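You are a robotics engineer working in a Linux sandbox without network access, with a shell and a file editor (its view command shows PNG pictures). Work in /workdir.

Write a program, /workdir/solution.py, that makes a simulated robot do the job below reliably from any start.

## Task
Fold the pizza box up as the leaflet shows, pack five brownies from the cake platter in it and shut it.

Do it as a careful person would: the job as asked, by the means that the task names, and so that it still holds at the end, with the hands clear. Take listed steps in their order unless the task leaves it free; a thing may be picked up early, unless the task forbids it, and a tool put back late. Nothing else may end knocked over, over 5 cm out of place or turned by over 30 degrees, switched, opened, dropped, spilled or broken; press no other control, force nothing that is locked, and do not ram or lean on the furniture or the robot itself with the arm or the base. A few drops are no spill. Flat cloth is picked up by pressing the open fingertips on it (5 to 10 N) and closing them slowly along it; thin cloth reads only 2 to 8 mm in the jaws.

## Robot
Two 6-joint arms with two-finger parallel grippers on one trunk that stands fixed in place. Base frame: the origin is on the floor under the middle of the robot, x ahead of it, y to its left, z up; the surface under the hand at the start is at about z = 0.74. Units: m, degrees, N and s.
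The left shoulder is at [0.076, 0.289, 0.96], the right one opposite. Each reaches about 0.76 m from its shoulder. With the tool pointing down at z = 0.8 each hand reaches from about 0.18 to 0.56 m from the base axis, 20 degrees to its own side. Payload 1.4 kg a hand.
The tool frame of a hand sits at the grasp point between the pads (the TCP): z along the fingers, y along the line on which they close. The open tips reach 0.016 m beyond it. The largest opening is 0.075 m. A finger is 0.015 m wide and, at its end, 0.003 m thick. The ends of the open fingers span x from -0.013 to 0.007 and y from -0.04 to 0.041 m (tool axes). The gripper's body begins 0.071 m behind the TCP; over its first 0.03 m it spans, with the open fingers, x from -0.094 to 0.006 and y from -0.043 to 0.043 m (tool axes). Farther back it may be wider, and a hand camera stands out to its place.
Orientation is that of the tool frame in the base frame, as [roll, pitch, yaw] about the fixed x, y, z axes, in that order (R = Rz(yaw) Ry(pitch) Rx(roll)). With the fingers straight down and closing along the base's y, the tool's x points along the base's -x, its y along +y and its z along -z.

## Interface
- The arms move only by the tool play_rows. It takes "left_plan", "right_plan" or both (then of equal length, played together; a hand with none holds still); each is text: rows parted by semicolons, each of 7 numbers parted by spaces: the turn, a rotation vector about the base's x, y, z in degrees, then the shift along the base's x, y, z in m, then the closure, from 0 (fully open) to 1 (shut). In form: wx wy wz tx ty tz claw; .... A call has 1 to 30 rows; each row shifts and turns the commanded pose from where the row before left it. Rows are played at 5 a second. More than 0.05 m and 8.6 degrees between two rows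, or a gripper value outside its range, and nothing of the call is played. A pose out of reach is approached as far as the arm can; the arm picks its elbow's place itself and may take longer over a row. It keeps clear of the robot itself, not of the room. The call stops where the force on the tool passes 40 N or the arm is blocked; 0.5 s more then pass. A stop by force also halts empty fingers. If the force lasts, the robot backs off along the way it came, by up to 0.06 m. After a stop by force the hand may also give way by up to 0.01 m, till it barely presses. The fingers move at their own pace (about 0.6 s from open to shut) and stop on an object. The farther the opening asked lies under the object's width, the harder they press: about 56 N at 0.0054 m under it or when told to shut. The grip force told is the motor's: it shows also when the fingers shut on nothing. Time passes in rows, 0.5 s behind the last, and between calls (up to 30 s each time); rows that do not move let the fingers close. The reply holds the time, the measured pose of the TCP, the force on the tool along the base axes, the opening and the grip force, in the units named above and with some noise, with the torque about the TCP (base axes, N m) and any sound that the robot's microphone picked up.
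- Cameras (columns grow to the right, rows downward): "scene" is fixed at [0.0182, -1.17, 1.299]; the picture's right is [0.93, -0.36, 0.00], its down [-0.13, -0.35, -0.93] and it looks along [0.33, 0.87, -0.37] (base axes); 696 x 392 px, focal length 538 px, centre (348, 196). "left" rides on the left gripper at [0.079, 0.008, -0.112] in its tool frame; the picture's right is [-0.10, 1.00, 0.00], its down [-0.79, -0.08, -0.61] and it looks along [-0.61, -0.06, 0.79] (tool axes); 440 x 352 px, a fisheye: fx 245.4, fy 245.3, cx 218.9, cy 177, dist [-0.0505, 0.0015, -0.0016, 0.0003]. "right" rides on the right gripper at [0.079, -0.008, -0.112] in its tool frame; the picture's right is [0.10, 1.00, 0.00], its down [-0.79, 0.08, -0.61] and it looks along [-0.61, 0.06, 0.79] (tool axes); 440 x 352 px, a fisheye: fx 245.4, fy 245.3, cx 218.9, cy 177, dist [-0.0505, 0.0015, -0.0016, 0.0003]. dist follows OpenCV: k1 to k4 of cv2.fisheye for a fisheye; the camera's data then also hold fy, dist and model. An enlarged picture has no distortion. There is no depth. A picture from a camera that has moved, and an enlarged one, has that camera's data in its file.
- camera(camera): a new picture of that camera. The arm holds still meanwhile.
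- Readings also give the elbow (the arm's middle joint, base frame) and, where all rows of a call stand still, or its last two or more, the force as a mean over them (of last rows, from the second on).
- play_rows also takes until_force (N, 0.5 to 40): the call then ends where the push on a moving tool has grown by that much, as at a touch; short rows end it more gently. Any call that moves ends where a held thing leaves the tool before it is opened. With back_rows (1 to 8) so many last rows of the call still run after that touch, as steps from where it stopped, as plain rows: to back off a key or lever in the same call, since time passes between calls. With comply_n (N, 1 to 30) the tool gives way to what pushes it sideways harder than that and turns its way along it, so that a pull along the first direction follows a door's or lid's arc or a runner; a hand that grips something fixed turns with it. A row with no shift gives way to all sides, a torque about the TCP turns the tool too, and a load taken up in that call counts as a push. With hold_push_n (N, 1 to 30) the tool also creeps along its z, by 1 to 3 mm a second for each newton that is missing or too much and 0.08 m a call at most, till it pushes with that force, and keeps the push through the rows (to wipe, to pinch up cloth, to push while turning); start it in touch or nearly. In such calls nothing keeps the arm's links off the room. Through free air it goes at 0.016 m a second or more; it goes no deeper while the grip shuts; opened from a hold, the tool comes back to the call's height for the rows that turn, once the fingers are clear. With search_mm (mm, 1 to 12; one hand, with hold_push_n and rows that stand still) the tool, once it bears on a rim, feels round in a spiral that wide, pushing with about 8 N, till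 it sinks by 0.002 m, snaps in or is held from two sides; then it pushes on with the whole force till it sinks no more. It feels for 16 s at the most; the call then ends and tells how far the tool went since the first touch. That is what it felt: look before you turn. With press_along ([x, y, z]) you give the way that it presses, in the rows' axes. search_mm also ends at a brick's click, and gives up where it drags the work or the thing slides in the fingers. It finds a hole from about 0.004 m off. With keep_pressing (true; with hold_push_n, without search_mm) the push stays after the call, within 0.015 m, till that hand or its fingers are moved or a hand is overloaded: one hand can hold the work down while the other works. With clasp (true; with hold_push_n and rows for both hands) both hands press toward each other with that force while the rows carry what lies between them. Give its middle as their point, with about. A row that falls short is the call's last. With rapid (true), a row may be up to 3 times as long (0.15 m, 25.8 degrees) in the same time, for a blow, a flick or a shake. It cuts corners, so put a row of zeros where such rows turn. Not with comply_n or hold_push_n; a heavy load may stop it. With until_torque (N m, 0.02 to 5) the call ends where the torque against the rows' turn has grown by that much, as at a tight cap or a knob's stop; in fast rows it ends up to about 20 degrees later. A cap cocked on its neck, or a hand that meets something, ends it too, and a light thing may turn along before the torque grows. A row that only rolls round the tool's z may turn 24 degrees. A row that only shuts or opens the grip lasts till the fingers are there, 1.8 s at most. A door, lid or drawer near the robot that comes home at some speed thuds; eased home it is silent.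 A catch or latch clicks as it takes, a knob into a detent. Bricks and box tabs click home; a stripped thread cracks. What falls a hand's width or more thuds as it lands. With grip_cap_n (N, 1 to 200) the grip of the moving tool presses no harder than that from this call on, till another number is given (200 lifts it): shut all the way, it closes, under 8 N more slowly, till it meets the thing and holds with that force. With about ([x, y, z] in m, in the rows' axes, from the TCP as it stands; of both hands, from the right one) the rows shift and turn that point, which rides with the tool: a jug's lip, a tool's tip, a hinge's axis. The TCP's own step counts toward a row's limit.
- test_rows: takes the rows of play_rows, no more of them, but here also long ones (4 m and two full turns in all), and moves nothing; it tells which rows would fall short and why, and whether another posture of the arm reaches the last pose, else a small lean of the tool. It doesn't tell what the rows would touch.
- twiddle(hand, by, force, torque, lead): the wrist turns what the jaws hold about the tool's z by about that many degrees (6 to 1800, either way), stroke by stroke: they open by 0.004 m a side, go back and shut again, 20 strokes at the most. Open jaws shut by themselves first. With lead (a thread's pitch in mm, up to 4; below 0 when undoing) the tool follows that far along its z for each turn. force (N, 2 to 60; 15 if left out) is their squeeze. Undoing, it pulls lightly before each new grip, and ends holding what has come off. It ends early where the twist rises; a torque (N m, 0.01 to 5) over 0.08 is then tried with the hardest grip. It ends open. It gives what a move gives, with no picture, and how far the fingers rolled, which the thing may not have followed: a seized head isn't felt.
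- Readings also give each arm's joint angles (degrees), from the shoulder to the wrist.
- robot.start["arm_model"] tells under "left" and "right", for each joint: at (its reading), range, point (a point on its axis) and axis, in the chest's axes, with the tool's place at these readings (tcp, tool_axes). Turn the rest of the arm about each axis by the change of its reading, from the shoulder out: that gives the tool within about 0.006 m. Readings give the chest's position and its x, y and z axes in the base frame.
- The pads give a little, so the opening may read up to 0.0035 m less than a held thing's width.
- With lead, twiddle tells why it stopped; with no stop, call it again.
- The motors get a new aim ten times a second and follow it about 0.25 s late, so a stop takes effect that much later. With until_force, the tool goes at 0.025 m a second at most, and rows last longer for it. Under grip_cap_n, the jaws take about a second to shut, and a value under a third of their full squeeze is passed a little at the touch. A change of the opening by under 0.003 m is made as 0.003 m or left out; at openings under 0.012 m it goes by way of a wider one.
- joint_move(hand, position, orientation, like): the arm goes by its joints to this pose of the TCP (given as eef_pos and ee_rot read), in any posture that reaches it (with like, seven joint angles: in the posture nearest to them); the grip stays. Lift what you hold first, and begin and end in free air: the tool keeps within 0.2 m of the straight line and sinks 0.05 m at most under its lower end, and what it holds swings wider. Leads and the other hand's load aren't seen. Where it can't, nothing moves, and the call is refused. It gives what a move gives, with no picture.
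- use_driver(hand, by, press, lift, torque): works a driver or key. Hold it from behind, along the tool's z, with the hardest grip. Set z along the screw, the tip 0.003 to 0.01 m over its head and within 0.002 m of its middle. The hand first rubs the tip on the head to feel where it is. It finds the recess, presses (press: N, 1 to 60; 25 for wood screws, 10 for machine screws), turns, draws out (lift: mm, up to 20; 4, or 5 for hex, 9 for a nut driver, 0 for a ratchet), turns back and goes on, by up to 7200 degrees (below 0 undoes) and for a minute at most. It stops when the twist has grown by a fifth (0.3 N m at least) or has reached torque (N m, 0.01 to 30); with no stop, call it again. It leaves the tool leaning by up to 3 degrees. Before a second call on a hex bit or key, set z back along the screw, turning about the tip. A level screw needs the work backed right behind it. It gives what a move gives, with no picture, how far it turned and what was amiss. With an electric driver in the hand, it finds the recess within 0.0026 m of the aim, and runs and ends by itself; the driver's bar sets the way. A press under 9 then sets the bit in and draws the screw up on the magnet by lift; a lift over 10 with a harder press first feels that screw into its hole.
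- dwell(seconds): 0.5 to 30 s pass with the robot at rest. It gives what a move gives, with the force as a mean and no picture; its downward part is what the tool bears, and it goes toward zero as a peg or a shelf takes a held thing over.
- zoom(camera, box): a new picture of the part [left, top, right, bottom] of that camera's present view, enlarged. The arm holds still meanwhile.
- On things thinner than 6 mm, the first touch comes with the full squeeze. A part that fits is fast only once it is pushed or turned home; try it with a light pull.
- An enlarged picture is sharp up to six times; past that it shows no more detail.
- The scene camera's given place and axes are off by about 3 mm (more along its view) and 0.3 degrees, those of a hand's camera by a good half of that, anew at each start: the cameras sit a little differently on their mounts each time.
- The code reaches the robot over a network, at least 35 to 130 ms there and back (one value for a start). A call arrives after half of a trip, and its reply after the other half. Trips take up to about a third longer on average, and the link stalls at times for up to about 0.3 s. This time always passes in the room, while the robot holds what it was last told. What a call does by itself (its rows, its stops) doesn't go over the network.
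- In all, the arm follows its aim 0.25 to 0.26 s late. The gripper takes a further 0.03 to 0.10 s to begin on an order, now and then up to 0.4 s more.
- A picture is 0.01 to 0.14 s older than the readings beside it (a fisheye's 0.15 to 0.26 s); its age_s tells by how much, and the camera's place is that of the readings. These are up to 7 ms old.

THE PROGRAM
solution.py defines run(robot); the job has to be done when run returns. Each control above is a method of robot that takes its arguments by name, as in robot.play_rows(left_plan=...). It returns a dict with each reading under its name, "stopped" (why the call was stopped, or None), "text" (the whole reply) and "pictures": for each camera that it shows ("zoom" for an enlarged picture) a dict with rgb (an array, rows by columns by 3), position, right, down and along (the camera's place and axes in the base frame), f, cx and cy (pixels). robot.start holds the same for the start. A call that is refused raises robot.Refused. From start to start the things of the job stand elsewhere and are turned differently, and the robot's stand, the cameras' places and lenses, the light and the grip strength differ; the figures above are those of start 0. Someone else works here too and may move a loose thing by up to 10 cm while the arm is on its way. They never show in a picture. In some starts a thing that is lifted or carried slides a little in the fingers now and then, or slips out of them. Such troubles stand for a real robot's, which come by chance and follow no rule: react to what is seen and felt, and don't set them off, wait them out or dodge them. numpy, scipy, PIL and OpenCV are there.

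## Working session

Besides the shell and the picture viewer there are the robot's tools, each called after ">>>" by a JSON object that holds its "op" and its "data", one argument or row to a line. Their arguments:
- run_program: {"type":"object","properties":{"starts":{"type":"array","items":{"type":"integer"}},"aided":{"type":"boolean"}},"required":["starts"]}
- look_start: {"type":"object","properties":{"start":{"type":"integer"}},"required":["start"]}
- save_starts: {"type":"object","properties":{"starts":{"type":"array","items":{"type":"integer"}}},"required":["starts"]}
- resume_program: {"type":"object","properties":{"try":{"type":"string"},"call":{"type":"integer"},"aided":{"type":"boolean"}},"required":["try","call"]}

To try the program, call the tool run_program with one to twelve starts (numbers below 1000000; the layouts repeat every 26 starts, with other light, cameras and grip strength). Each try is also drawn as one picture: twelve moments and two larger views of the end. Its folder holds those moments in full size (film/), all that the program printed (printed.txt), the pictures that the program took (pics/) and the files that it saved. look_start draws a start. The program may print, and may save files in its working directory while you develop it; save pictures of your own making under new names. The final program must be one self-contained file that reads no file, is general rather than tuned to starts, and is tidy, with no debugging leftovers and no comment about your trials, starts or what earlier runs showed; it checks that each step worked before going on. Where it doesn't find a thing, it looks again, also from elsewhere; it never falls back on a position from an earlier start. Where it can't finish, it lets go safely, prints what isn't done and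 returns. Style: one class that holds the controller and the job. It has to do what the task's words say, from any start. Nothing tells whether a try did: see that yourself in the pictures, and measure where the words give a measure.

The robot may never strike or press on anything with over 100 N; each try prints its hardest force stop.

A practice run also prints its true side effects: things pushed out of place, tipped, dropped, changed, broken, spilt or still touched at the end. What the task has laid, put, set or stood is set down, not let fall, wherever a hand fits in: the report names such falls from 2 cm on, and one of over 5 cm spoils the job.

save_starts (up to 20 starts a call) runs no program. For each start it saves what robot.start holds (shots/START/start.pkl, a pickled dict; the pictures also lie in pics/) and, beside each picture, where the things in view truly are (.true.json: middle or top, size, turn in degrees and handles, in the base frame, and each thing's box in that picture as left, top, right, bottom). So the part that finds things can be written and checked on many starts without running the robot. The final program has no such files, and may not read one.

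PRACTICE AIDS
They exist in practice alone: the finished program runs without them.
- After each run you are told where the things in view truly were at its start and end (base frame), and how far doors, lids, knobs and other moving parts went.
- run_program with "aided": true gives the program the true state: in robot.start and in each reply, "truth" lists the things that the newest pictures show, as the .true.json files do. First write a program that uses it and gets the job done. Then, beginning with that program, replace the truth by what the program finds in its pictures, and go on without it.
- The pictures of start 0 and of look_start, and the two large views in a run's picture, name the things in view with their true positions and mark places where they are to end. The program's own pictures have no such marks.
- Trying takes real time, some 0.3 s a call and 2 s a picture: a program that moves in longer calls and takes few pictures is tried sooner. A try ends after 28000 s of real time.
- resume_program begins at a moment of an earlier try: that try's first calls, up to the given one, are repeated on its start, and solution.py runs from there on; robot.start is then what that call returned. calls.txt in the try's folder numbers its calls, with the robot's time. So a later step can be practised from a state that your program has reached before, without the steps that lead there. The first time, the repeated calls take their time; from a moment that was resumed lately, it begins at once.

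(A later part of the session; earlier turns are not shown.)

>>> {"op": "run_program", "data": {
  "starts": [6,22,2,14,0,15,4,25,13,9],
  "aided": true
}}

```text
start 6: the program ran to its end; ended at 488 s after 260 calls; force stops 1, the hardest at 40 N; side effects: bake box is still touched; picture: runs/057_start6/film.png
truly, at the start (base frame, m): pizza box middle [0.28, -0.1, 0.741], turned -169.0 degrees; brownie middle [0.515, -0.095, 0.757], turned -91.0 degrees; pizza box inside top [0.28, -0.102, 0.743], turned -169.0 degrees; brownie middle [0.514, -0.017, 0.757], turned -92.0 degrees; brownie middle [0.516, 0.06, 0.757], turned -87.0 degrees; brownie middle [0.515, -0.25, 0.757], turned -87.0 degrees; brownie middle [0.516, -0.172, 0.757], turned -88.0 degrees; pizza box back wall middle [0.305, -0.225, 0.741], turned to -0.0 degrees (shut 90.0, open 0.0); pizza box lid middle [0.329, -0.344, 0.741], turned to 0.0 degrees (shut 90.0, open 0.0); pizza box right back ear middle [0.185, -0.248, 0.741], turned to 0.0 degrees (shut 90.0, open 0.0); pizza box right lid wing middle [0.219, -0.37, 0.741], turned to 0.0 degrees (shut 90.0, open 0.0); pizza box left back ear middle [0.424, -0.2, 0.741], turned to 0.0 degrees (shut 90.0, open 0.0); pizza box left lid wing middle [0.439, -0.326, 0.741], turned to 0.0 degrees (shut 90.0, open 0.0); pizza box right side middle [0.16, -0.124, 0.741], turned to 0.0 degrees (shut 90.0, open 0.0); pizza box left side middle [0.4, -0.076, 0.741], turned to 0.0 degrees (shut 90.0, open 0.0); pizza box lid flap middle [0.351, -0.46, 0.741], turned to 0.0 degrees (shut 90.0, open 0.0)
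truly, at the end (base frame, m): pizza box middle [0.342, 0.001, 0.741], turned 173.0 degrees; brownie middle [0.515, -0.095, 0.757], turned -91.0 degrees; pizza box inside top [0.341, -0.001, 0.743], turned 173.0 degrees; brownie middle [0.514, -0.017, 0.757], turned -92.0 degrees; brownie middle [0.516, 0.06, 0.757], turned -87.0 degrees; brownie middle [0.515, -0.25, 0.757], turned -87.0 degrees; brownie middle [0.516, -0.172, 0.757], turned -88.0 degrees; pizza box back wall middle [0.326, -0.125, 0.741], turned to 0.0 degrees (shut 90.0, open 0.0); pizza box right back ear middle [0.249, -0.089, 0.776], turned to 86.3 degrees (shut 90.0, open 0.0); pizza box left back ear middle [0.404, -0.108, 0.773], turned to 85.5 degrees (shut 90.0, open 0.0); pizza box right front ear middle [0.274, 0.109, 0.777], turned to 87.3 degrees (shut 90.0, open 0.0); pizza box right side middle [0.235, 0.014, 0.765], turned to 66.2 degrees (shut 90.0, open 0.0); pizza box left side middle [0.443, -0.011, 0.766], turned to 76.9 degrees (shut 90.0, open 0.0); pizza box front wall middle [0.357, 0.127, 0.742], turned to 0.0 degrees (shut 90.0, open 0.0); pizza box wall top middle [0.36, 0.156, 0.742], turned to 15.4 degrees (shut 90.0, open 0.0); pizza box inner wall middle [0.363, 0.183, 0.751], turned to 3.0 degrees (shut 90.0, open 0.0)
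truly, parts that move: pizza box back wall turns from 90 (shut) to 0 (open) degrees: -0 at the start, -0.8 to 0.6 on the way, 0 at the end; pizza box lid turns from 90 (shut) to 0 (open) degrees: 0 at the start, 0 to 0.1 on the way, -0 at the end; pizza box right back ear turns from 90 (shut) to 0 (open) degrees: 0 at the start, -4.4 to 166.2 on the way, 86.3 at the end; pizza box right lid wing turns from 90 (shut) to 0 (open) degrees: 0 at the start, 0 to 0.8 on the way, 0.8 at the end; pizza box left back ear turns from 90 (shut) to 0 (open) degrees: 0 at the start, -16 to 164.2 on the way, 85.5 at the end; pizza box left lid wing turns from 90 (shut) to 0 (open) degrees: 0 at the start, 0 to 0.7 on the way, 0.7 at the end; pizza box right side turns from 90 (shut) to 0 (open) degrees: 0 at the start, 0 to 144.1 on the way, 66.2 at the end; pizza box left side turns from 90 (shut) to 0 (open) degrees: 0 at the start, 0 to 144.8 on the way, 76.9 at the end
stage1 #14 t24; stage2 #152 t285; stage3 #196 t377; stage4 #260 t488; MARK end #260 t488 nBE=86 fBE=86 nS=66 fS=77 WT=15 IW=3 fFE=87 nFE=87;

start 22: the program ran to its end; ended at 200 s after 105 calls; force stops 0; side effects: none; picture: runs/057_start22/film.png
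truly, at the start (base frame, m): pizza box middle [0.32, 0.05, 0.741], turned 170.0 degrees; brownie middle [0.516, 0.11, 0.757], turned -87.0 degrees; pizza box inside top [0.32, 0.048, 0.743], turned 170.0 degrees; brownie middle [0.516, -0.122, 0.757], turned -88.0 degrees; brownie middle [0.515, -0.2, 0.757], turned -87.0 degrees; brownie middle [0.515, -0.045, 0.757], turned -91.0 degrees; brownie middle [0.514, 0.033, 0.757], turned -92.0 degrees; pizza box right side middle [0.199, 0.07, 0.741], turned to 0.0 degrees (shut 90.0, open 0.0); pizza box right front ear middle [0.221, 0.196, 0.741], turned to -0.0 degrees (shut 90.0, open 0.0); pizza box front wall middle [0.341, 0.175, 0.741], turned to -0.0 degrees (shut 90.0, open 0.0); pizza box wall top middle [0.346, 0.204, 0.741], turned to -0.0 degrees (shut 90.0, open 0.0); pizza box lid flap middle [0.258, -0.312, 0.741], turned to 0.0 degrees (shut 90.0, open 0.0); pizza box inner wall middle [0.351, 0.231, 0.741], turned to 0.0 degrees (shut 90.0, open 0.0); pizza box right back ear middle [0.178, -0.055, 0.741], turned to 0.0 degrees (shut 90.0, open 0.0); pizza box back wall middle [0.298, -0.076, 0.741], turned to -0.0 degrees (shut 90.0, open 0.0); pizza box left side middle [0.44, 0.029, 0.741], turned to 0.0 degrees (shut 90.0, open 0.0)
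truly, at the end (base frame, m): pizza box middle [0.319, 0.046, 0.742], turned 172.0 degrees; brownie middle [0.518, 0.11, 0.757], turned -87.0 degrees; pizza box inside top [0.319, 0.045, 0.743], turned 172.0 degrees; brownie middle [0.517, -0.122, 0.757], turned -88.0 degrees; brownie middle [0.515, -0.2, 0.757], turned -87.0 degrees; brownie middle [0.516, -0.045, 0.757], turned -91.0 degrees; brownie middle [0.515, 0.033, 0.757], turned -92.0 degrees; pizza box left back ear middle [0.421, -0.096, 0.751], turned to 0.0 degrees (shut 90.0, open 0.0); pizza box left side middle [0.438, 0.03, 0.751], turned to 21.6 degrees (shut 90.0, open 0.0); cake platter middle [0.516, -0.045, 0.743], turned -90.0 degrees; pizza box back wall middle [0.302, -0.08, 0.742], turned to 0.0 degrees (shut 90.0, open 0.0); pizza box left lid wing middle [0.395, -0.219, 0.742], turned to 0.0 degrees (shut 90.0, open 0.0); pizza box left front ear middle [0.456, 0.156, 0.751], turned to -0.1 degrees (shut 90.0, open 0.0); pizza box leaflet middle [0.648, 0.005, 0.873], turned -90.0 degrees; pizza box lid middle [0.285, -0.2, 0.741], turned to -0.0 degrees (shut 90.0, open 0.0); pizza box front wall middle [0.337, 0.173, 0.742], turned to 0.1 degrees (shut 90.0, open 0.0)
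truly, parts that move: pizza box right side turns from 90 (shut) to 0 (open) degrees: 0 at the start, 0 to 0 on the way, 0 at the end; pizza box right front ear turns from 90 (shut) to 0 (open) degrees: -0 at the start, -0 to -0 on the way, -0 at the end; pizza box front wall turns from 90 (shut) to 0 (open) degrees: -0 at the start, -0 to 0.2 on the way, 0.1 at the end; pizza box wall top turns from 90 (shut) to 0 (open) degrees: -0 at the start, -0 to -0 on the way, -0 at the end; pizza box lid flap turns from 90 (shut) to 0 (open) degrees: 0 at the start, 0 to 0 on the way, 0 at the end; pizza box inner wall turns from 90 (shut) to 0 (open) degrees: 0 at the start, 0 to 0 on the way, 0 at the end; pizza box right back ear turns from 90 (shut) to 0 (open) degrees: 0 at the start, 0 to 0.1 on the way, 0.1 at the end; pizza box back wall turns from 90 (shut) to 0 (open) degrees: -0 at the start, -0 to -0 on the way, 0 at the end
stage1 #14 t22; GIVEUP the far side does not stay up
MARK end #105 t200 fS=22;

start 2: the program ran to its end; ended at 206 s after 108 calls; force stops 3, the hardest at 40 N; side effects: none; picture: runs/057_start2/film.png
truly, at the start (base frame, m): pizza box middle [0.351, -0.021, 0.741], turned 173.0 degrees; brownie middle [0.563, -0.164, 0.757], turned -88.0 degrees; pizza box inside top [0.351, -0.023, 0.743], turned 173.0 degrees; brownie middle [0.562, 0.069, 0.757], turned -87.0 degrees; brownie middle [0.562, -0.086, 0.757], turned -91.0 degrees; brownie middle [0.562, -0.241, 0.757], turned -87.0 degrees; brownie middle [0.561, -0.009, 0.757], turned -92.0 degrees; pizza box right front ear middle [0.246, 0.12, 0.741], turned to -0.0 degrees (shut 90.0, open 0.0); pizza box right side middle [0.23, -0.006, 0.741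], turned to 0.0 degrees (shut 90.0, open 0.0); pizza box front wall middle [0.367, 0.105, 0.741], turned to -0.0 degrees (shut 90.0, open 0.0); pizza box lid flap middle [0.305, -0.385, 0.741], turned to 0.0 degrees (shut 90.0, open 0.0); pizza box wall top middle [0.371, 0.134, 0.741], turned to -0.0 degrees (shut 90.0, open 0.0); pizza box inner wall middle [0.374, 0.162, 0.741], turned to 0.0 degrees (shut 90.0, open 0.0); pizza box right back ear middle [0.214, -0.132, 0.741], turned to 0.0 degrees (shut 90.0, open 0.0); pizza box back wall middle [0.335, -0.148, 0.741], turned to -0.0 degrees (shut 90.0, open 0.0); pizza box right lid wing middle [0.208, -0.258, 0.741], turned to 0.0 degrees (shut 90.0, open 0.0)
truly, at the end (base frame, m): pizza box middle [0.36, -0.021, 0.742], turned 172.0 degrees; brownie middle [0.563, -0.164, 0.757], turned -88.0 degrees; pizza box inside top [0.359, -0.023, 0.743], turned 172.0 degrees; brownie middle [0.562, 0.069, 0.757], turned -87.0 degrees; brownie middle [0.562, -0.086, 0.757], turned -91.0 degrees; brownie middle [0.562, -0.241, 0.757], turned -87.0 degrees; brownie middle [0.561, -0.009, 0.757], turned -92.0 degrees; pizza box left back ear middle [0.464, -0.163, 0.743], turned to 0.0 degrees (shut 90.0, open 0.0); pizza box left side middle [0.481, -0.037, 0.743], turned to 2.9 degrees (shut 90.0, open 0.0); cake platter middle [0.562, -0.086, 0.743], turned -90.0 degrees; pizza box back wall middle [0.343, -0.147, 0.742], turned to -0.0 degrees (shut 90.0, open 0.0); pizza box left lid wing middle [0.438, -0.287, 0.742], turned to 0.0 degrees (shut 90.0, open 0.0); pizza box left front ear middle [0.497, 0.089, 0.743], turned to 0.0 degrees (shut 90.0, open 0.0); pizza box leaflet middle [0.698, -0.045, 0.873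], turned -90.0 degrees; pizza box lid middle [0.327, -0.268, 0.741], turned to 0.0 degrees (shut 90.0, open 0.0); pizza box front wall middle [0.376, 0.105, 0.742], turned to 0.1 degrees (shut 90.0, open 0.0)
truly, parts that move: pizza box right front ear turns from 90 (shut) to 0 (open) degrees: -0 at the start, -0 to -0 on the way, -0 at the end; pizza box right side turns from 90 (shut) to 0 (open) degrees: 0 at the start, 0 to 0 on the way, 0 at the end; pizza box front wall turns from 90 (shut) to 0 (open) degrees: -0 at the start, -0 to 0.1 on the way, 0.1 at the end; pizza box lid flap turns from 90 (shut) to 0 (open) degrees: 0 at the start, 0 to 0 on the way, 0 at the end; pizza box wall top turns from 90 (shut) to 0 (open) degrees: -0 at the start, -0 to -0 on the way, -0 at the end; pizza box inner wall turns from 90 (shut) to 0 (open) degrees: 0 at the start, 0 to 0 on the way, 0 at the end; pizza box right back ear turns from 90 (shut) to 0 (open) degrees: 0 at the start, 0 to 0 on the way, 0 at the end; pizza box back wall turns from 90 (shut) to 0 (open) degrees: -0 at the start, -0 to -0 on the way, -0 at the end
stage1 #14 t22; GIVEUP the far side does not stay up
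MARK end #108 t206 fS=3;

start 14: the program ran to its end; ended at 204 s after 106 calls; force stops 1, the hardest at 40 N; side effects: none; picture: runs/057_start14/film.png
truly, at the start (base frame, m): pizza box middle [0.338, -0.104, 0.741], turned 168.0 degrees; brownie middle [0.561, -0.089, 0.757], turned -90.0 degrees; pizza box inside top [0.338, -0.105, 0.743], turned 168.0 degrees; brownie middle [0.563, -0.244, 0.757], turned -86.0 degrees; brownie middle [0.561, 0.066, 0.757], turned -86.0 degrees; brownie middle [0.563, -0.167, 0.757], turned -87.0 degrees; brownie middle [0.56, -0.012, 0.757], turned -91.0 degrees; pizza box right front ear middle [0.246, 0.047, 0.741], turned to -0.0 degrees (shut 90.0, open 0.0); pizza box front wall middle [0.366, 0.021, 0.741], turned to -0.0 degrees (shut 90.0, open 0.0); pizza box wall top middle [0.372, 0.049, 0.741], turned to -0.0 degrees (shut 90.0, open 0.0); pizza box inner wall middle [0.378, 0.077, 0.741], turned to 0.0 degrees (shut 90.0, open 0.0); pizza box right side middle [0.219, -0.078, 0.741], turned to 0.0 degrees (shut 90.0, open 0.0); pizza box back wall middle [0.311, -0.228, 0.741], turned to -0.0 degrees (shut 90.0, open 0.0); pizza box right back ear middle [0.192, -0.202, 0.741], turned to 0.0 degrees (shut 90.0, open 0.0); pizza box lid middle [0.285, -0.347, 0.741], turned to -0.0 degrees (shut 90.0, open 0.0); pizza box left back ear middle [0.431, -0.254, 0.741], turned to 0.0 degrees (shut 90.0, open 0.0)
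truly, at the end (base frame, m): pizza box middle [0.343, -0.103, 0.742], turned 167.0 degrees; brownie middle [0.561, -0.089, 0.757], turned -90.0 degrees; pizza box inside top [0.343, -0.105, 0.743], turned 167.0 degrees; brownie middle [0.563, -0.244, 0.757], turned -86.0 degrees; brownie middle [0.561, 0.066, 0.757], turned -86.0 degrees; brownie middle [0.563, -0.167, 0.757], turned -87.0 degrees; brownie middle [0.56, -0.012, 0.757], turned -91.0 degrees; pizza box left side middle [0.463, -0.13, 0.742], turned to 0.1 degrees (shut 90.0, open 0.0); cake platter middle [0.561, -0.089, 0.743], turned -89.0 degrees; pizza box left back ear middle [0.434, -0.254, 0.742], turned to 0.0 degrees (shut 90.0, open 0.0); pizza box left front ear middle [0.491, -0.006, 0.742], turned to 0.0 degrees (shut 90.0, open 0.0); pizza box back wall middle [0.315, -0.227, 0.742], turned to 0.0 degrees (shut 90.0, open 0.0); pizza box front wall middle [0.372, 0.021, 0.742], turned to 0.0 degrees (shut 90.0, open 0.0); pizza box wall top middle [0.378, 0.049, 0.742], turned to -0.0 degrees (shut 90.0, open 0.0); pizza box inner wall middle [0.384, 0.077, 0.742], turned to -0.0 degrees (shut 90.0, open 0.0); pizza box leaflet middle [0.7, -0.034, 0.873], turned -90.0 degrees
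truly, parts that move: pizza box right front ear turns from 90 (shut) to 0 (open) degrees: -0 at the start, -0 to -0 on the way, -0 at the end; pizza box front wall turns from 90 (shut) to 0 (open) degrees: -0 at the start, -0 to -0 on the way, 0 at the end; pizza box wall top turns from 90 (shut) to 0 (open) degrees: -0 at the start, -0 to -0 on the way, -0 at the end; pizza box inner wall turns from 90 (shut) to 0 (open) degrees: 0 at the start, 0 to 0 on the way, -0 at the end; pizza box right side turns from 90 (shut) to 0 (open) degrees: 0 at the start, 0 to 0 on the way, 0 at the end; pizza box back wall turns from 90 (shut) to 0 (open) degrees: -0 at the start, -0 to -0 on the way, 0 at the end; pizza box right back ear turns from 90 (shut) to 0 (open) degrees: 0 at the start, 0 to 0 on the way, 0 at the end; pizza box lid turns from 90 (shut) to 0 (open) degrees: -0 at the start, -0 to -0 on the way, -0 at the end
stage1 #14 t23; GIVEUP the far side does not stay up
MARK end #106 t204 ;

start 0: the program ran to its end; ended at 75 s after 49 calls; force stops 0; side effects: none; picture: runs/057_start0/film.png
truly, at the start (base frame, m): pizza box middle [0.428, -0.04, 0.741], turned -177.0 degrees; brownie middle [0.615, -0.2, 0.757], turned -87.0 degrees; pizza box inside top [0.428, -0.041, 0.743], turned -177.0 degrees; brownie middle [0.616, -0.122, 0.757], turned -88.0 degrees; brownie middle [0.614, 0.033, 0.757], turned -92.0 degrees; brownie middle [0.616, 0.11, 0.757], turned -87.0 degrees; brownie middle [0.615, -0.045, 0.757], turned -91.0 degrees; pizza box right front ear middle [0.299, 0.081, 0.741], turned to -0.0 degrees (shut 90.0, open 0.0); pizza box right back ear middle [0.313, -0.173, 0.741], turned to 0.0 degrees (shut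 90.0, open 0.0); pizza box right lid wing middle [0.33, -0.298, 0.741], turned to 0.0 degrees (shut 90.0, open 0.0); pizza box back wall middle [0.435, -0.167, 0.741], turned to -0.0 degrees (shut 90.0, open 0.0); pizza box front wall middle [0.421, 0.088, 0.741], turned to -0.0 degrees (shut 90.0, open 0.0); pizza box wall top middle [0.42, 0.116, 0.741], turned to -0.0 degrees (shut 90.0, open 0.0); pizza box inner wall middle [0.418, 0.145, 0.741], turned to 0.0 degrees (shut 90.0, open 0.0); pizza box lid middle [0.441, -0.289, 0.741], turned to 0.0 degrees (shut 90.0, open 0.0); pizza box right side middle [0.306, -0.046, 0.741], turned to 0.0 degrees (shut 90.0, open 0.0)
truly, at the end (base frame, m): pizza box middle [0.428, -0.04, 0.741], turned -177.0 degrees; brownie middle [0.615, -0.2, 0.757], turned -87.0 degrees; pizza box inside top [0.428, -0.041, 0.743], turned -177.0 degrees; brownie middle [0.616, -0.122, 0.757], turned -88.0 degrees; brownie middle [0.614, 0.033, 0.757], turned -92.0 degrees; brownie middle [0.616, 0.11, 0.757], turned -87.0 degrees; brownie middle [0.615, -0.045, 0.757], turned -91.0 degrees; pizza box left side middle [0.55, -0.033, 0.742], turned to 0.0 degrees (shut 90.0, open 0.0); pizza box right side middle [0.306, -0.046, 0.742], turned to 0.0 degrees (shut 90.0, open 0.0); pizza box back wall middle [0.435, -0.167, 0.742], turned to -0.0 degrees (shut 90.0, open 0.0); pizza box front wall middle [0.421, 0.087, 0.741], turned to 0.0 degrees (shut 90.0, open 0.0); pizza box wall top middle [0.42, 0.116, 0.741], turned to 0.0 degrees (shut 90.0, open 0.0); pizza box left back ear middle [0.557, -0.16, 0.742], turned to 0.0 degrees (shut 90.0, open 0.0); pizza box right back ear middle [0.313, -0.173, 0.742], turned to 0.0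 degrees (shut 90.0, open 0.0); pizza box left front ear middle [0.543, 0.094, 0.741], turned to 0.0 degrees (shut 90.0, open 0.0); pizza box right front ear middle [0.299, 0.081, 0.741], turned to 0.0 degrees (shut 90.0, open 0.0)
truly, parts that move: pizza box right front ear turns from 90 (shut) to 0 (open) degrees: -0 at the start, -0 to -0 on the way, 0 at the end; pizza box right back ear turns from 90 (shut) to 0 (open) degrees: 0 at the start, 0 to 0 on the way, 0 at the end; pizza box right lid wing turns from 90 (shut) to 0 (open) degrees: 0 at the start, 0 to 0 on the way, 0 at the end; pizza box back wall turns from 90 (shut) to 0 (open) degrees: -0 at the start, -0 to -0 on the way, -0 at the end; pizza box front wall turns from 90 (shut) to 0 (open) degrees: -0 at the start, -0 to -0 on the way, 0 at the end; pizza box wall top turns from 90 (shut) to 0 (open) degrees: -0 at the start, -0 to -0 on the way, 0 at the end; pizza box inner wall turns from 90 (shut) to 0 (open) degrees: 0 at the start, 0 to 0 on the way, 0 at the end; pizza box lid turns from 90 (shut) to 0 (open) degrees: 0 at the start, 0 to 0 on the way, 0 at the end
stage1 #14 t25; GIVEUP the box cannot be brought to where it can be worked on
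MARK end #49 t75 ;

start 15: the program ran to its end; ended at 203 s after 98 calls; force stops 0; side effects: none; picture: runs/057_start15/film.png
truly, at the start (base frame, m): pizza box middle [0.395, 0.103, 0.741], turned 157.0 degrees; brownie middle [0.615, 0.005, 0.757], turned -91.0 degrees; pizza box inside top [0.394, 0.101, 0.743], turned 157.0 degrees; brownie middle [0.616, 0.16, 0.757], turned -87.0 degrees; brownie middle [0.614, 0.083, 0.757], turned -92.0 degrees; brownie middle [0.616, -0.072, 0.757], turned -88.0 degrees; brownie middle [0.615, -0.15, 0.757], turned -87.0 degrees; pizza box right side middle [0.282, 0.15, 0.741], turned to 0.0 degrees (shut 90.0, open 0.0); pizza box right front ear middle [0.331, 0.268, 0.741], turned to -0.0 degrees (shut 90.0, open 0.0); pizza box right back ear middle [0.233, 0.033, 0.741], turned to 0.0 degrees (shut 90.0, open 0.0); pizza box front wall middle [0.443, 0.221, 0.741], turned to -0.0 degrees (shut 90.0, open 0.0); pizza box back wall middle [0.346, -0.015, 0.741], turned to -0.0 degrees (shut 90.0, open 0.0); pizza box wall top middle [0.454, 0.247, 0.741], turned to -0.0 degrees (shut 90.0, open 0.0); pizza box inner wall middle [0.465, 0.274, 0.741], turned to 0.0 degrees (shut 90.0, open 0.0); pizza box lid flap middle [0.254, -0.236, 0.741], turned to 0.0 degrees (shut 90.0, open 0.0); pizza box left side middle [0.508, 0.056, 0.741], turned to 0.0 degrees (shut 90.0, open 0.0)
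truly, at the end (base frame, m): pizza box middle [0.388, 0.109, 0.742], turned 159.0 degrees; brownie middle [0.615, 0.005, 0.757], turned -91.0 degrees; pizza box inside top [0.387, 0.108, 0.743], turned 159.0 degrees; brownie middle [0.616, 0.16, 0.757], turned -87.0 degrees; brownie middle [0.614, 0.083, 0.757], turned -92.0 degrees; brownie middle [0.616, -0.072, 0.757], turned -88.0 degrees; brownie middle [0.615, -0.15, 0.757], turned -87.0 degrees; pizza box back wall middle [0.342, -0.009, 0.742], turned to 0.0 degrees (shut 90.0, open 0.0); pizza box right front ear middle [0.321, 0.273, 0.742], turned to 0.2 degrees (shut 90.0, open 0.0); pizza box right side middle [0.274, 0.154, 0.742], turned to 0.1 degrees (shut 90.0, open 0.0); pizza box left back ear middle [0.456, -0.053, 0.742], turned to 0.0 degrees (shut 90.0, open 0.0); pizza box lid middle [0.297, -0.123, 0.741], turned to -0.0 degrees (shut 90.0, open 0.0); pizza box front wall middle [0.434, 0.228, 0.742], turned to 0.0 degrees (shut 90.0, open 0.0); pizza box left lid wing middle [0.401, -0.167, 0.742], turned to 0.0 degrees (shut 90.0, open 0.0); pizza box wall top middle [0.445, 0.255, 0.742], turned to -0.0 degrees (shut 90.0, open 0.0); pizza box right back ear middle [0.228, 0.036, 0.742], turned to 0.0 degrees (shut 90.0, open 0.0)
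truly, parts that move: pizza box right side turns from 90 (shut) to 0 (open) degrees: 0 at the start, 0 to 0.5 on the way, 0.1 at the end; pizza box right front ear turns from 90 (shut) to 0 (open) degrees: -0 at the start, -0 to 0.2 on the way, 0.2 at the end; pizza box right back ear turns from 90 (shut) to 0 (open) degrees: 0 at the start, 0 to 0 on the way, 0 at the end; pizza box front wall turns from 90 (shut) to 0 (open) degrees: -0 at the start, -0 to -0 on the way, 0 at the end; pizza box back wall turns from 90 (shut) to 0 (open) degrees: -0 at the start, -0 to -0 on the way, 0 at the end; pizza box wall top turns from 90 (shut) to 0 (open) degrees: -0 at the start, -0 to -0 on the way, -0 at the end; pizza box inner wall turns from 90 (shut) to 0 (open) degrees: 0 at the start, 0 to 0 on the way, -0 at the end; pizza box lid flap turns from 90 (shut) to 0 (open) degrees: 0 at the start, 0 to 0 on the way, 0 at the end
stage1 #14 t24; GIVEUP the near side does not stay up
MARK end #98 t203 ;

start 4: the program ran to its end; ended at 70 s after 49 calls; force stops 0; side effects: none; picture: runs/057_start4/film.png
truly, at the start (base frame, m): pizza box middle [0.474, 0.182, 0.741], turned 177.0 degrees; brownie middle [0.665, -0.1, 0.757], turned -87.0 degrees; pizza box inside top [0.474, 0.181, 0.743], turned 177.0 degrees; brownie middle [0.666, -0.022, 0.757], turned -88.0 degrees; brownie middle [0.665, 0.055, 0.757], turned -91.0 degrees; brownie middle [0.664, 0.133, 0.757], turned -92.0 degrees; brownie middle [0.666, 0.21, 0.757], turned -87.0 degrees; pizza box right side middle [0.352, 0.188, 0.741], turned to 0.0 degrees (shut 90.0, open 0.0); pizza box right back ear middle [0.346, 0.062, 0.741], turned to 0.0 degrees (shut 90.0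, open 0.0); pizza box right front ear middle [0.359, 0.316, 0.741], turned to -0.0 degrees (shut 90.0, open 0.0); pizza box back wall middle [0.468, 0.055, 0.741], turned to -0.0 degrees (shut 90.0, open 0.0); pizza box front wall middle [0.48, 0.309, 0.741], turned to -0.0 degrees (shut 90.0, open 0.0); pizza box right lid wing middle [0.35, -0.065, 0.741], turned to 0.0 degrees (shut 90.0, open 0.0); pizza box wall top middle [0.482, 0.338, 0.741], turned to -0.0 degrees (shut 90.0, open 0.0); pizza box inner wall middle [0.483, 0.367, 0.741], turned to 0.0 degrees (shut 90.0, open 0.0); pizza box lid flap middle [0.456, -0.184, 0.741], turned to 0.0 degrees (shut 90.0, open 0.0)
truly, at the end (base frame, m): pizza box middle [0.474, 0.182, 0.741], turned 177.0 degrees; brownie middle [0.665, -0.1, 0.757], turned -87.0 degrees; pizza box inside top [0.474, 0.181, 0.743], turned 177.0 degrees; brownie middle [0.665, 0.055, 0.757], turned -91.0 degrees; brownie middle [0.664, 0.133, 0.757], turned -92.0 degrees; brownie middle [0.666, 0.21, 0.757], turned -87.0 degrees; pizza box right lid wing middle [0.35, -0.065, 0.742], turned to 0.0 degrees (shut 90.0, open 0.0); pizza box right back ear middle [0.346, 0.062, 0.742], turned to 0.0 degrees (shut 90.0, open 0.0); pizza box lid middle [0.462, -0.067, 0.742], turned to -0.0 degrees (shut 90.0, open 0.0); pizza box right side middle [0.352, 0.188, 0.742], turned to 0.0 degrees (shut 90.0, open 0.0); pizza box back wall middle [0.468, 0.055, 0.742], turned to 0.0 degrees (shut 90.0, open 0.0); pizza box front wall middle [0.48, 0.309, 0.741], turned to -0.0 degrees (shut 90.0, open 0.0); pizza box left side middle [0.596, 0.176, 0.742], turned to 0.0 degrees (shut 90.0, open 0.0); pizza box wall top middle [0.482, 0.338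, 0.741], turned to -0.0 degrees (shut 90.0, open 0.0); pizza box lid flap middle [0.456, -0.184, 0.741], turned to -0.0 degrees (shut 90.0, open 0.0); pizza box right front ear middle [0.359, 0.316, 0.742], turned to -0.0 degrees (shut 90.0, open 0.0)
truly, parts that move: pizza box right side turns from 90 (shut) to 0 (open) degrees: 0 at the start, 0 to 0 on the way, 0 at the end; pizza box right back ear turns from 90 (shut) to 0 (open) degrees: 0 at the start, 0 to 0 on the way, 0 at the end; pizza box right front ear turns from 90 (shut) to 0 (open) degrees: -0 at the start, -0 to -0 on the way, -0 at the end; pizza box back wall turns from 90 (shut) to 0 (open) degrees: -0 at the start, -0 to -0 on the way, 0 at the end; pizza box front wall turns from 90 (shut) to 0 (open) degrees: -0 at the start, -0 to -0 on the way, -0 at the end; pizza box right lid wing turns from 90 (shut) to 0 (open) degrees: 0 at the start, 0 to 0 on the way, 0 at the end; pizza box wall top turns from 90 (shut) to 0 (open) degrees: -0 at the start, -0 to -0 on the way, -0 at the end; pizza box inner wall turns from 90 (shut) to 0 (open) degrees: 0 at the start, 0 to 0 on the way, 0 at the end
stage1 #14 t22; GIVEUP the box cannot be brought to where it can be worked on
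MARK end #49 t70 ;

start 25: the program ran to its end; ended at 363 s after 207 calls; force stops 0; side effects: none; picture: runs/057_start25/film.png
truly, at the start (base frame, m): pizza box middle [0.44, -0.189, 0.741], turned -170.0 degrees; brownie middle [0.666, -0.222, 0.757], turned -88.0 degrees; pizza box inside top [0.44, -0.19, 0.743], turned -170.0 degrees; brownie middle [0.665, -0.3, 0.757], turned -87.0 degrees; brownie middle [0.665, -0.145, 0.757], turned -91.0 degrees; brownie middle [0.666, 0.01, 0.757], turned -87.0 degrees; brownie middle [0.664, -0.067, 0.757], turned -92.0 degrees; pizza box right side middle [0.32, -0.211, 0.741], turned to 0.0 degrees (shut 90.0, open 0.0); pizza box right back ear middle [0.343, -0.335, 0.741], turned to 0.0 degrees (shut 90.0, open 0.0); pizza box right front ear middle [0.297, -0.085, 0.741], turned to -0.0 degrees (shut 90.0, open 0.0); pizza box back wall middle [0.463, -0.314, 0.741], turned to -0.0 degrees (shut 90.0, open 0.0); pizza box front wall middle [0.417, -0.063, 0.741], turned to -0.0 degrees (shut 90.0, open 0.0); pizza box right lid wing middle [0.375, -0.457, 0.741], turned to 0.0 degrees (shut 90.0, open 0.0); pizza box wall top middle [0.412, -0.035, 0.741], turned to -0.0 degrees (shut 90.0, open 0.0); pizza box lid middle [0.485, -0.434, 0.741], turned to 0.0 degrees (shut 90.0, open 0.0); pizza box inner wall middle [0.407, -0.007, 0.741], turned to 0.0 degrees (shut 90.0, open 0.0)
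truly, at the end (base frame, m): pizza box middle [0.436, -0.054, 0.742], turned -171.0 degrees; brownie middle [0.666, -0.222, 0.757], turned -88.0 degrees; pizza box inside top [0.437, -0.056, 0.743], turned -171.0 degrees; brownie middle [0.665, -0.3, 0.757], turned -87.0 degrees; brownie middle [0.665, -0.145, 0.757], turned -91.0 degrees; brownie middle [0.666, 0.01, 0.757], turned -87.0 degrees; brownie middle [0.664, -0.067, 0.757], turned -92.0 degrees; pizza box right side middle [0.316, -0.074, 0.742], turned to 0.0 degrees (shut 90.0, open 0.0); pizza box back wall middle [0.457, -0.18, 0.742], turned to 0.0 degrees (shut 90.0, open 0.0); pizza box front wall middle [0.415, 0.071, 0.742], turned to 0.0 degrees (shut 90.0, open 0.0); pizza box right back ear middle [0.337, -0.199, 0.742], turned to 0.1 degrees (shut 90.0, open 0.0); pizza box right front ear middle [0.295, 0.052, 0.742], turned to 0.0 degrees (shut 90.0, open 0.0); pizza box wall top middle [0.411, 0.1, 0.742], turned to -0.0 degrees (shut 90.0, open 0.0); pizza box left side middle [0.557, -0.034, 0.742], turned to 0.0 degrees (shut 90.0, open 0.0); pizza box inner wall middle [0.406, 0.128, 0.742], turned to -0.0 degrees (shut 90.0, open 0.0); pizza box left back ear middle [0.577, -0.159, 0.742], turned to 0.0 degrees (shut 90.0, open 0.0)
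truly, parts that move: pizza box right side turns from 90 (shut) to 0 (open) degrees: 0 at the start, 0 to 0.3 on the way, 0 at the end; pizza box right back ear turns from 90 (shut) to 0 (open) degrees: 0 at the start, 0 to 0.1 on the way, 0.1 at the end; pizza box right front ear turns from 90 (shut) to 0 (open) degrees: -0 at the start, -0 to -0 on the way, 0 at the end; pizza box back wall turns from 90 (shut) to 0 (open) degrees: -0 at the start, -0 to -0 on the way, 0 at the end; pizza box front wall turns from 90 (shut) to 0 (open) degrees: -0 at the start, -0 to 0.1 on the way, 0 at the end; pizza box right lid wing turns from 90 (shut) to 0 (open) degrees: 0 at the start, 0 to 0 on the way, 0 at the end; pizza box wall top turns from 90 (shut) to 0 (open) degrees: -0 at the start, -0 to -0 on the way, -0 at the end; pizza box lid turns from 90 (shut) to 0 (open) degrees: 0 at the start, 0 to 0 on the way, -0 at the end
stage1 #14 t22; GIVEUP the box cannot be brought to where it can be worked on
MARK end #207 t363 ;

start 13: the program ran to its end; ended at 324 s after 179 calls; force stops 1, the hardest at 40 N; side effects: none; picture: runs/057_start13/film.png
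truly, at the start (base frame, m): pizza box middle [0.476, -0.11, 0.741], turned 174.0 degrees; brownie middle [0.716, -0.172, 0.757], turned -88.0 degrees; pizza box inside top [0.475, -0.112, 0.743], turned 174.0 degrees; brownie middle [0.714, -0.017, 0.757], turned -92.0 degrees; brownie middle [0.715, -0.25, 0.757], turned -87.0 degrees; brownie middle [0.716, 0.06, 0.757], turned -87.0 degrees; brownie middle [0.715, -0.095, 0.757], turned -91.0 degrees; pizza box right back ear middle [0.342, -0.224, 0.741], turned to 0.0 degrees (shut 90.0, open 0.0); pizza box right side middle [0.354, -0.098, 0.741], turned to 0.0 degrees (shut 90.0, open 0.0); pizza box right lid wing middle [0.339, -0.351, 0.741], turned to 0.0 degrees (shut 90.0, open 0.0); pizza box back wall middle [0.463, -0.237, 0.741], turned to -0.0 degrees (shut 90.0, open 0.0); pizza box right front ear middle [0.367, 0.029, 0.741], turned to -0.0 degrees (shut 90.0, open 0.0); pizza box lid middle [0.451, -0.358, 0.741], turned to 0.0 degrees (shut 90.0, open 0.0); pizza box inner wall middle [0.494, 0.074, 0.741], turned to 0.0 degrees (shut 90.0, open 0.0); pizza box wall top middle [0.491, 0.045, 0.741], turned to -0.0 degrees (shut 90.0, open 0.0); pizza box front wall middle [0.488, 0.017, 0.741], turned to -0.0 degrees (shut 90.0, open 0.0)
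truly, at the end (base frame, m): pizza box middle [0.495, -0.096, 0.742], turned 173.0 degrees; brownie middle [0.716, -0.172, 0.757], turned -88.0 degrees; pizza box inside top [0.495, -0.098, 0.743], turned 173.0 degrees; brownie middle [0.714, -0.017, 0.757], turned -92.0 degrees; brownie middle [0.715, -0.25, 0.757], turned -87.0 degrees; brownie middle [0.716, 0.06, 0.757], turned -87.0 degrees; brownie middle [0.715, -0.095, 0.757], turned -91.0 degrees; pizza box right back ear middle [0.359, -0.208, 0.742], turned to 0.1 degrees (shut 90.0, open 0.0); pizza box right side middle [0.374, -0.082, 0.742], turned to 0.9 degrees (shut 90.0, open 0.0); pizza box back wall middle [0.481, -0.222, 0.742], turned to 0.0 degrees (shut 90.0, open 0.0); pizza box right lid wing middle [0.355, -0.334, 0.742], turned to 0.0 degrees (shut 90.0, open 0.0); pizza box right front ear middle [0.389, 0.045, 0.742], turned to 0.0 degrees (shut 90.0, open 0.0); pizza box lid middle [0.466, -0.344, 0.741], turned to -0.0 degrees (shut 90.0, open 0.0); pizza box front wall middle [0.51, 0.03, 0.742], turned to 0.0 degrees (shut 90.0, open 0.0); pizza box left back ear middle [0.602, -0.236, 0.742], turned to 0.0 degrees (shut 90.0, open 0.0); pizza box left side middle [0.617, -0.11, 0.742], turned to 0.0 degrees (shut 90.0, open 0.0)
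truly, parts that move: pizza box right back ear turns from 90 (shut) to 0 (open) degrees: 0 at the start, 0 to 0.1 on the way, 0.1 at the end; pizza box right side turns from 90 (shut) to 0 (open) degrees: 0 at the start, 0 to 0.9 on the way, 0.9 at the end; pizza box right lid wing turns from 90 (shut) to 0 (open) degrees: 0 at the start, 0 to 0 on the way, 0 at the end; pizza box back wall turns from 90 (shut) to 0 (open) degrees: -0 at the start, -0 to -0 on the way, 0 at the end; pizza box right front ear turns from 90 (shut) to 0 (open) degrees: -0 at the start, -0 to -0 on the way, 0 at the end; pizza box lid turns from 90 (shut) to 0 (open) degrees: 0 at the start, 0 to 0 on the way, -0 at the end; pizza box inner wall turns from 90 (shut) to 0 (open) degrees: 0 at the start, 0 to 0 on the way, -0 at the end; pizza box wall top turns from 90 (shut) to 0 (open) degrees: -0 at the start, -0 to -0 on the way, -0 at the end
stage1 #14 t23; GIVEUP the near side does not stay up
MARK end #179 t324 ;

start 9: the program ran to its end; ended at 355 s after 196 calls; force stops 0; side effects: none; picture: runs/057_start9/film.png
truly, at the start (base frame, m): pizza box middle [0.357, 0.06, 0.741], turned -178.0 degrees; brownie middle [0.565, 0.055, 0.757], turned -91.0 degrees; pizza box inside top [0.357, 0.059, 0.743], turned -178.0 degrees; brownie middle [0.564, 0.133, 0.757], turned -92.0 degrees; brownie middle [0.565, -0.1, 0.757], turned -87.0 degrees; brownie middle [0.566, -0.022, 0.757], turned -88.0 degrees; brownie middle [0.566, 0.21, 0.757], turned -87.0 degrees; pizza box right back ear middle [0.24, -0.071, 0.741], turned to 0.0 degrees (shut 90.0, open 0.0); pizza box back wall middle [0.362, -0.067, 0.741], turned to -0.0 degrees (shut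 90.0, open 0.0); pizza box right side middle [0.235, 0.055, 0.741], turned to 0.0 degrees (shut 90.0, open 0.0); pizza box right lid wing middle [0.255, -0.197, 0.741], turned to 0.0 degrees (shut 90.0, open 0.0); pizza box right front ear middle [0.23, 0.183, 0.741], turned to -0.0 degrees (shut 90.0, open 0.0); pizza box front wall middle [0.352, 0.187, 0.741], turned to -0.0 degrees (shut 90.0, open 0.0); pizza box wall top middle [0.351, 0.216, 0.741], turned to -0.0 degrees (shut 90.0, open 0.0); pizza box lid middle [0.367, -0.189, 0.741], turned to 0.0 degrees (shut 90.0, open 0.0); pizza box inner wall middle [0.349, 0.245, 0.741], turned to 0.0 degrees (shut 90.0, open 0.0)
truly, at the end (base frame, m): pizza box middle [0.368, 0.002, 0.742], turned -179.0 degrees; brownie middle [0.565, 0.055, 0.757], turned -91.0 degrees; pizza box inside top [0.368, 0.001, 0.743], turned -179.0 degrees; brownie middle [0.564, 0.133, 0.757], turned -92.0 degrees; brownie middle [0.565, -0.1, 0.757], turned -87.0 degrees; brownie middle [0.566, -0.022, 0.757], turned -88.0 degrees; brownie middle [0.566, 0.21, 0.757], turned -87.0 degrees; pizza box right side middle [0.246, 0.0, 0.742], turned to 0.1 degrees (shut 90.0, open 0.0); pizza box right back ear middle [0.249, -0.127, 0.742], turned to 0.0 degrees (shut 90.0, open 0.0); pizza box back wall middle [0.371, -0.125, 0.741], turned to -0.0 degrees (shut 90.0, open 0.0); pizza box right front ear middle [0.244, 0.127, 0.742], turned to 0.0 degrees (shut 90.0, open 0.0); pizza box front wall middle [0.366, 0.13, 0.742], turned to 0.0 degrees (shut 90.0, open 0.0); pizza box right lid wing middle [0.262, -0.253, 0.742], turned to 0.0 degrees (shut 90.0, open 0.0); pizza box wall top middle [0.365, 0.159, 0.742], turned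 to 0.0 degrees (shut 90.0, open 0.0); pizza box left side middle [0.491, 0.005, 0.742], turned to 0.0 degrees (shut 90.0, open 0.0); pizza box lid middle [0.374, -0.247, 0.741], turned to 0.0 degrees (shut 90.0, open 0.0)
truly, parts that move: pizza box right back ear turns from 90 (shut) to 0 (open) degrees: 0 at the start, 0 to 0 on the way, 0 at the end; pizza box back wall turns from 90 (shut) to 0 (open) degrees: -0 at the start, -0 to -0 on the way, -0 at the end; pizza box right side turns from 90 (shut) to 0 (open) degrees: 0 at the start, 0 to 0.4 on the way, 0.1 at the end; pizza box right lid wing turns from 90 (shut) to 0 (open) degrees: 0 at the start, 0 to 0 on the way, 0 at the end; pizza box right front ear turns from 90 (shut) to 0 (open) degrees: -0 at the start, -0 to -0 on the way, 0 at the end; pizza box front wall turns from 90 (shut) to 0 (open) degrees: -0 at the start, -0 to -0 on the way, 0 at the end; pizza box wall top turns from 90 (shut) to 0 (open) degrees: -0 at the start, -0 to -0 on the way, 0 at the end; pizza box lid turns from 90 (shut) to 0 (open) degrees: 0 at the start, 0 to 0 on the way, 0 at the end
stage1 #14 t25; GIVEUP the near side does not stay up
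MARK end #196 t355 ;
```

```bash
cd /workdir; wc -l src/*.py; cat /tmp/w1.out | tail -60; ps aux | grep python | head
```

```text
  351 src/a_head.py
  244 src/b_see.py
  196 src/c_move.py
  169 src/d_job.py
  205 src/e_two.py
  111 src/f_wall.py
  200 src/g_lid.py
  167 src/h_pack.py
   91 src/i_shut.py
    4 src/z_run.py
 1738 total
n 240 of 240 mean  0.2  0.0 95.2 43.5 27.9 531s
S        (68,86)             0.0  0.3  0.2  0.2 |  0.0  0.0  0.0  0.0 | 97.8 98.7 93.3 91.1 | 43.1 43.8 42.9 43.9 | 28.4 28.4 27.5 27.4
E        (45,95)             0.1  0.1  0.2  0.3 |  0.0  0.0  0.0  0.0 | 90.7 92.8 96.2 102.8 | 43.6 43.4 43.8 42.9 | 27.1 26.6 28.0 30.4
FW       (15,30)             0.2  0.2  0.1  0.2 |  0.0  0.0  0.0  0.0 | 95.0 94.7 95.7 95.5 | 44.9 43.1 43.1 42.7 | 27.1 28.0 27.7 28.7
WT       (38,50)             0.1  0.1  0.2  0.3 |  0.0  0.0  0.0  0.0 | 93.5 93.5 95.2 98.7 | 39.0 41.8 44.8 48.2 | 27.1 27.7 28.3 28.6
IW       (5,30)              0.0  0.2  0.1  0.3 |  0.0  0.0  0.0  0.0 | 91.3 95.5 96.5 97.7 | 44.2 44.7 43.2 41.9 | 27.0 28.2 28.8 27.9
mu       (0.35,0.6)          0.2  0.2  0.2  0.1 |  0.0  0.0  0.0  0.0 | 94.3 94.8 95.5 96.8 | 44.1 42.9 44.1 42.6 | 27.9 28.3 27.4 28.0
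n 126 mean  0.1  0.0 91.6 43.5 26.9
S        68..85.9            0.0  0.1  0.2  0.1 |  0.0  0.0  0.0  0.0 | 92.9 92.9 91.2 89.6 | 42.8 43.2 43.6 44.4 | 27.4 27.3 26.3 26.5
E        45.1..69.8          0.0  0.1  0.1  0.2 |  0.0  0.0  0.0  0.0 | 89.9 90.8 91.8 94.2 | 42.6 44.6 43.4 43.5 | 26.9 27.1 27.0 26.5
FW       15.1..30            0.1  0.1  0.2  0.1 |  0.0  0.0  0.0  0.0 | 90.4 92.4 92.4 91.4 | 44.6 43.3 43.3 42.9 | 26.1 27.1 26.7 27.6
WT       38.1..50            0.0  0.2  0.1  0.2 |  0.0  0.0  0.0  0.0 | 90.2 91.4 91.2 93.8 | 39.0 42.1 45.1 48.0 | 26.0 27.5 26.8 27.1
IW       5.07..29.1          0.0  0.1  0.1  0.3 |  0.0  0.0  0.0  0.0 | 90.0 90.4 93.6 92.7 | 43.5 44.2 43.6 42.8 | 26.6 26.5 27.7 26.7
mu       0.352..0.6          0.1  0.2  0.1  0.1 |  0.0  0.0  0.0  0.0 | 90.5 92.6 91.9 91.5 | 44.7 43.8 42.9 42.6 | 26.8 27.2 26.8 26.7
agent    17539  0.0  0.0   4320  2644 ?        S    03:54   0:00 grep python
```

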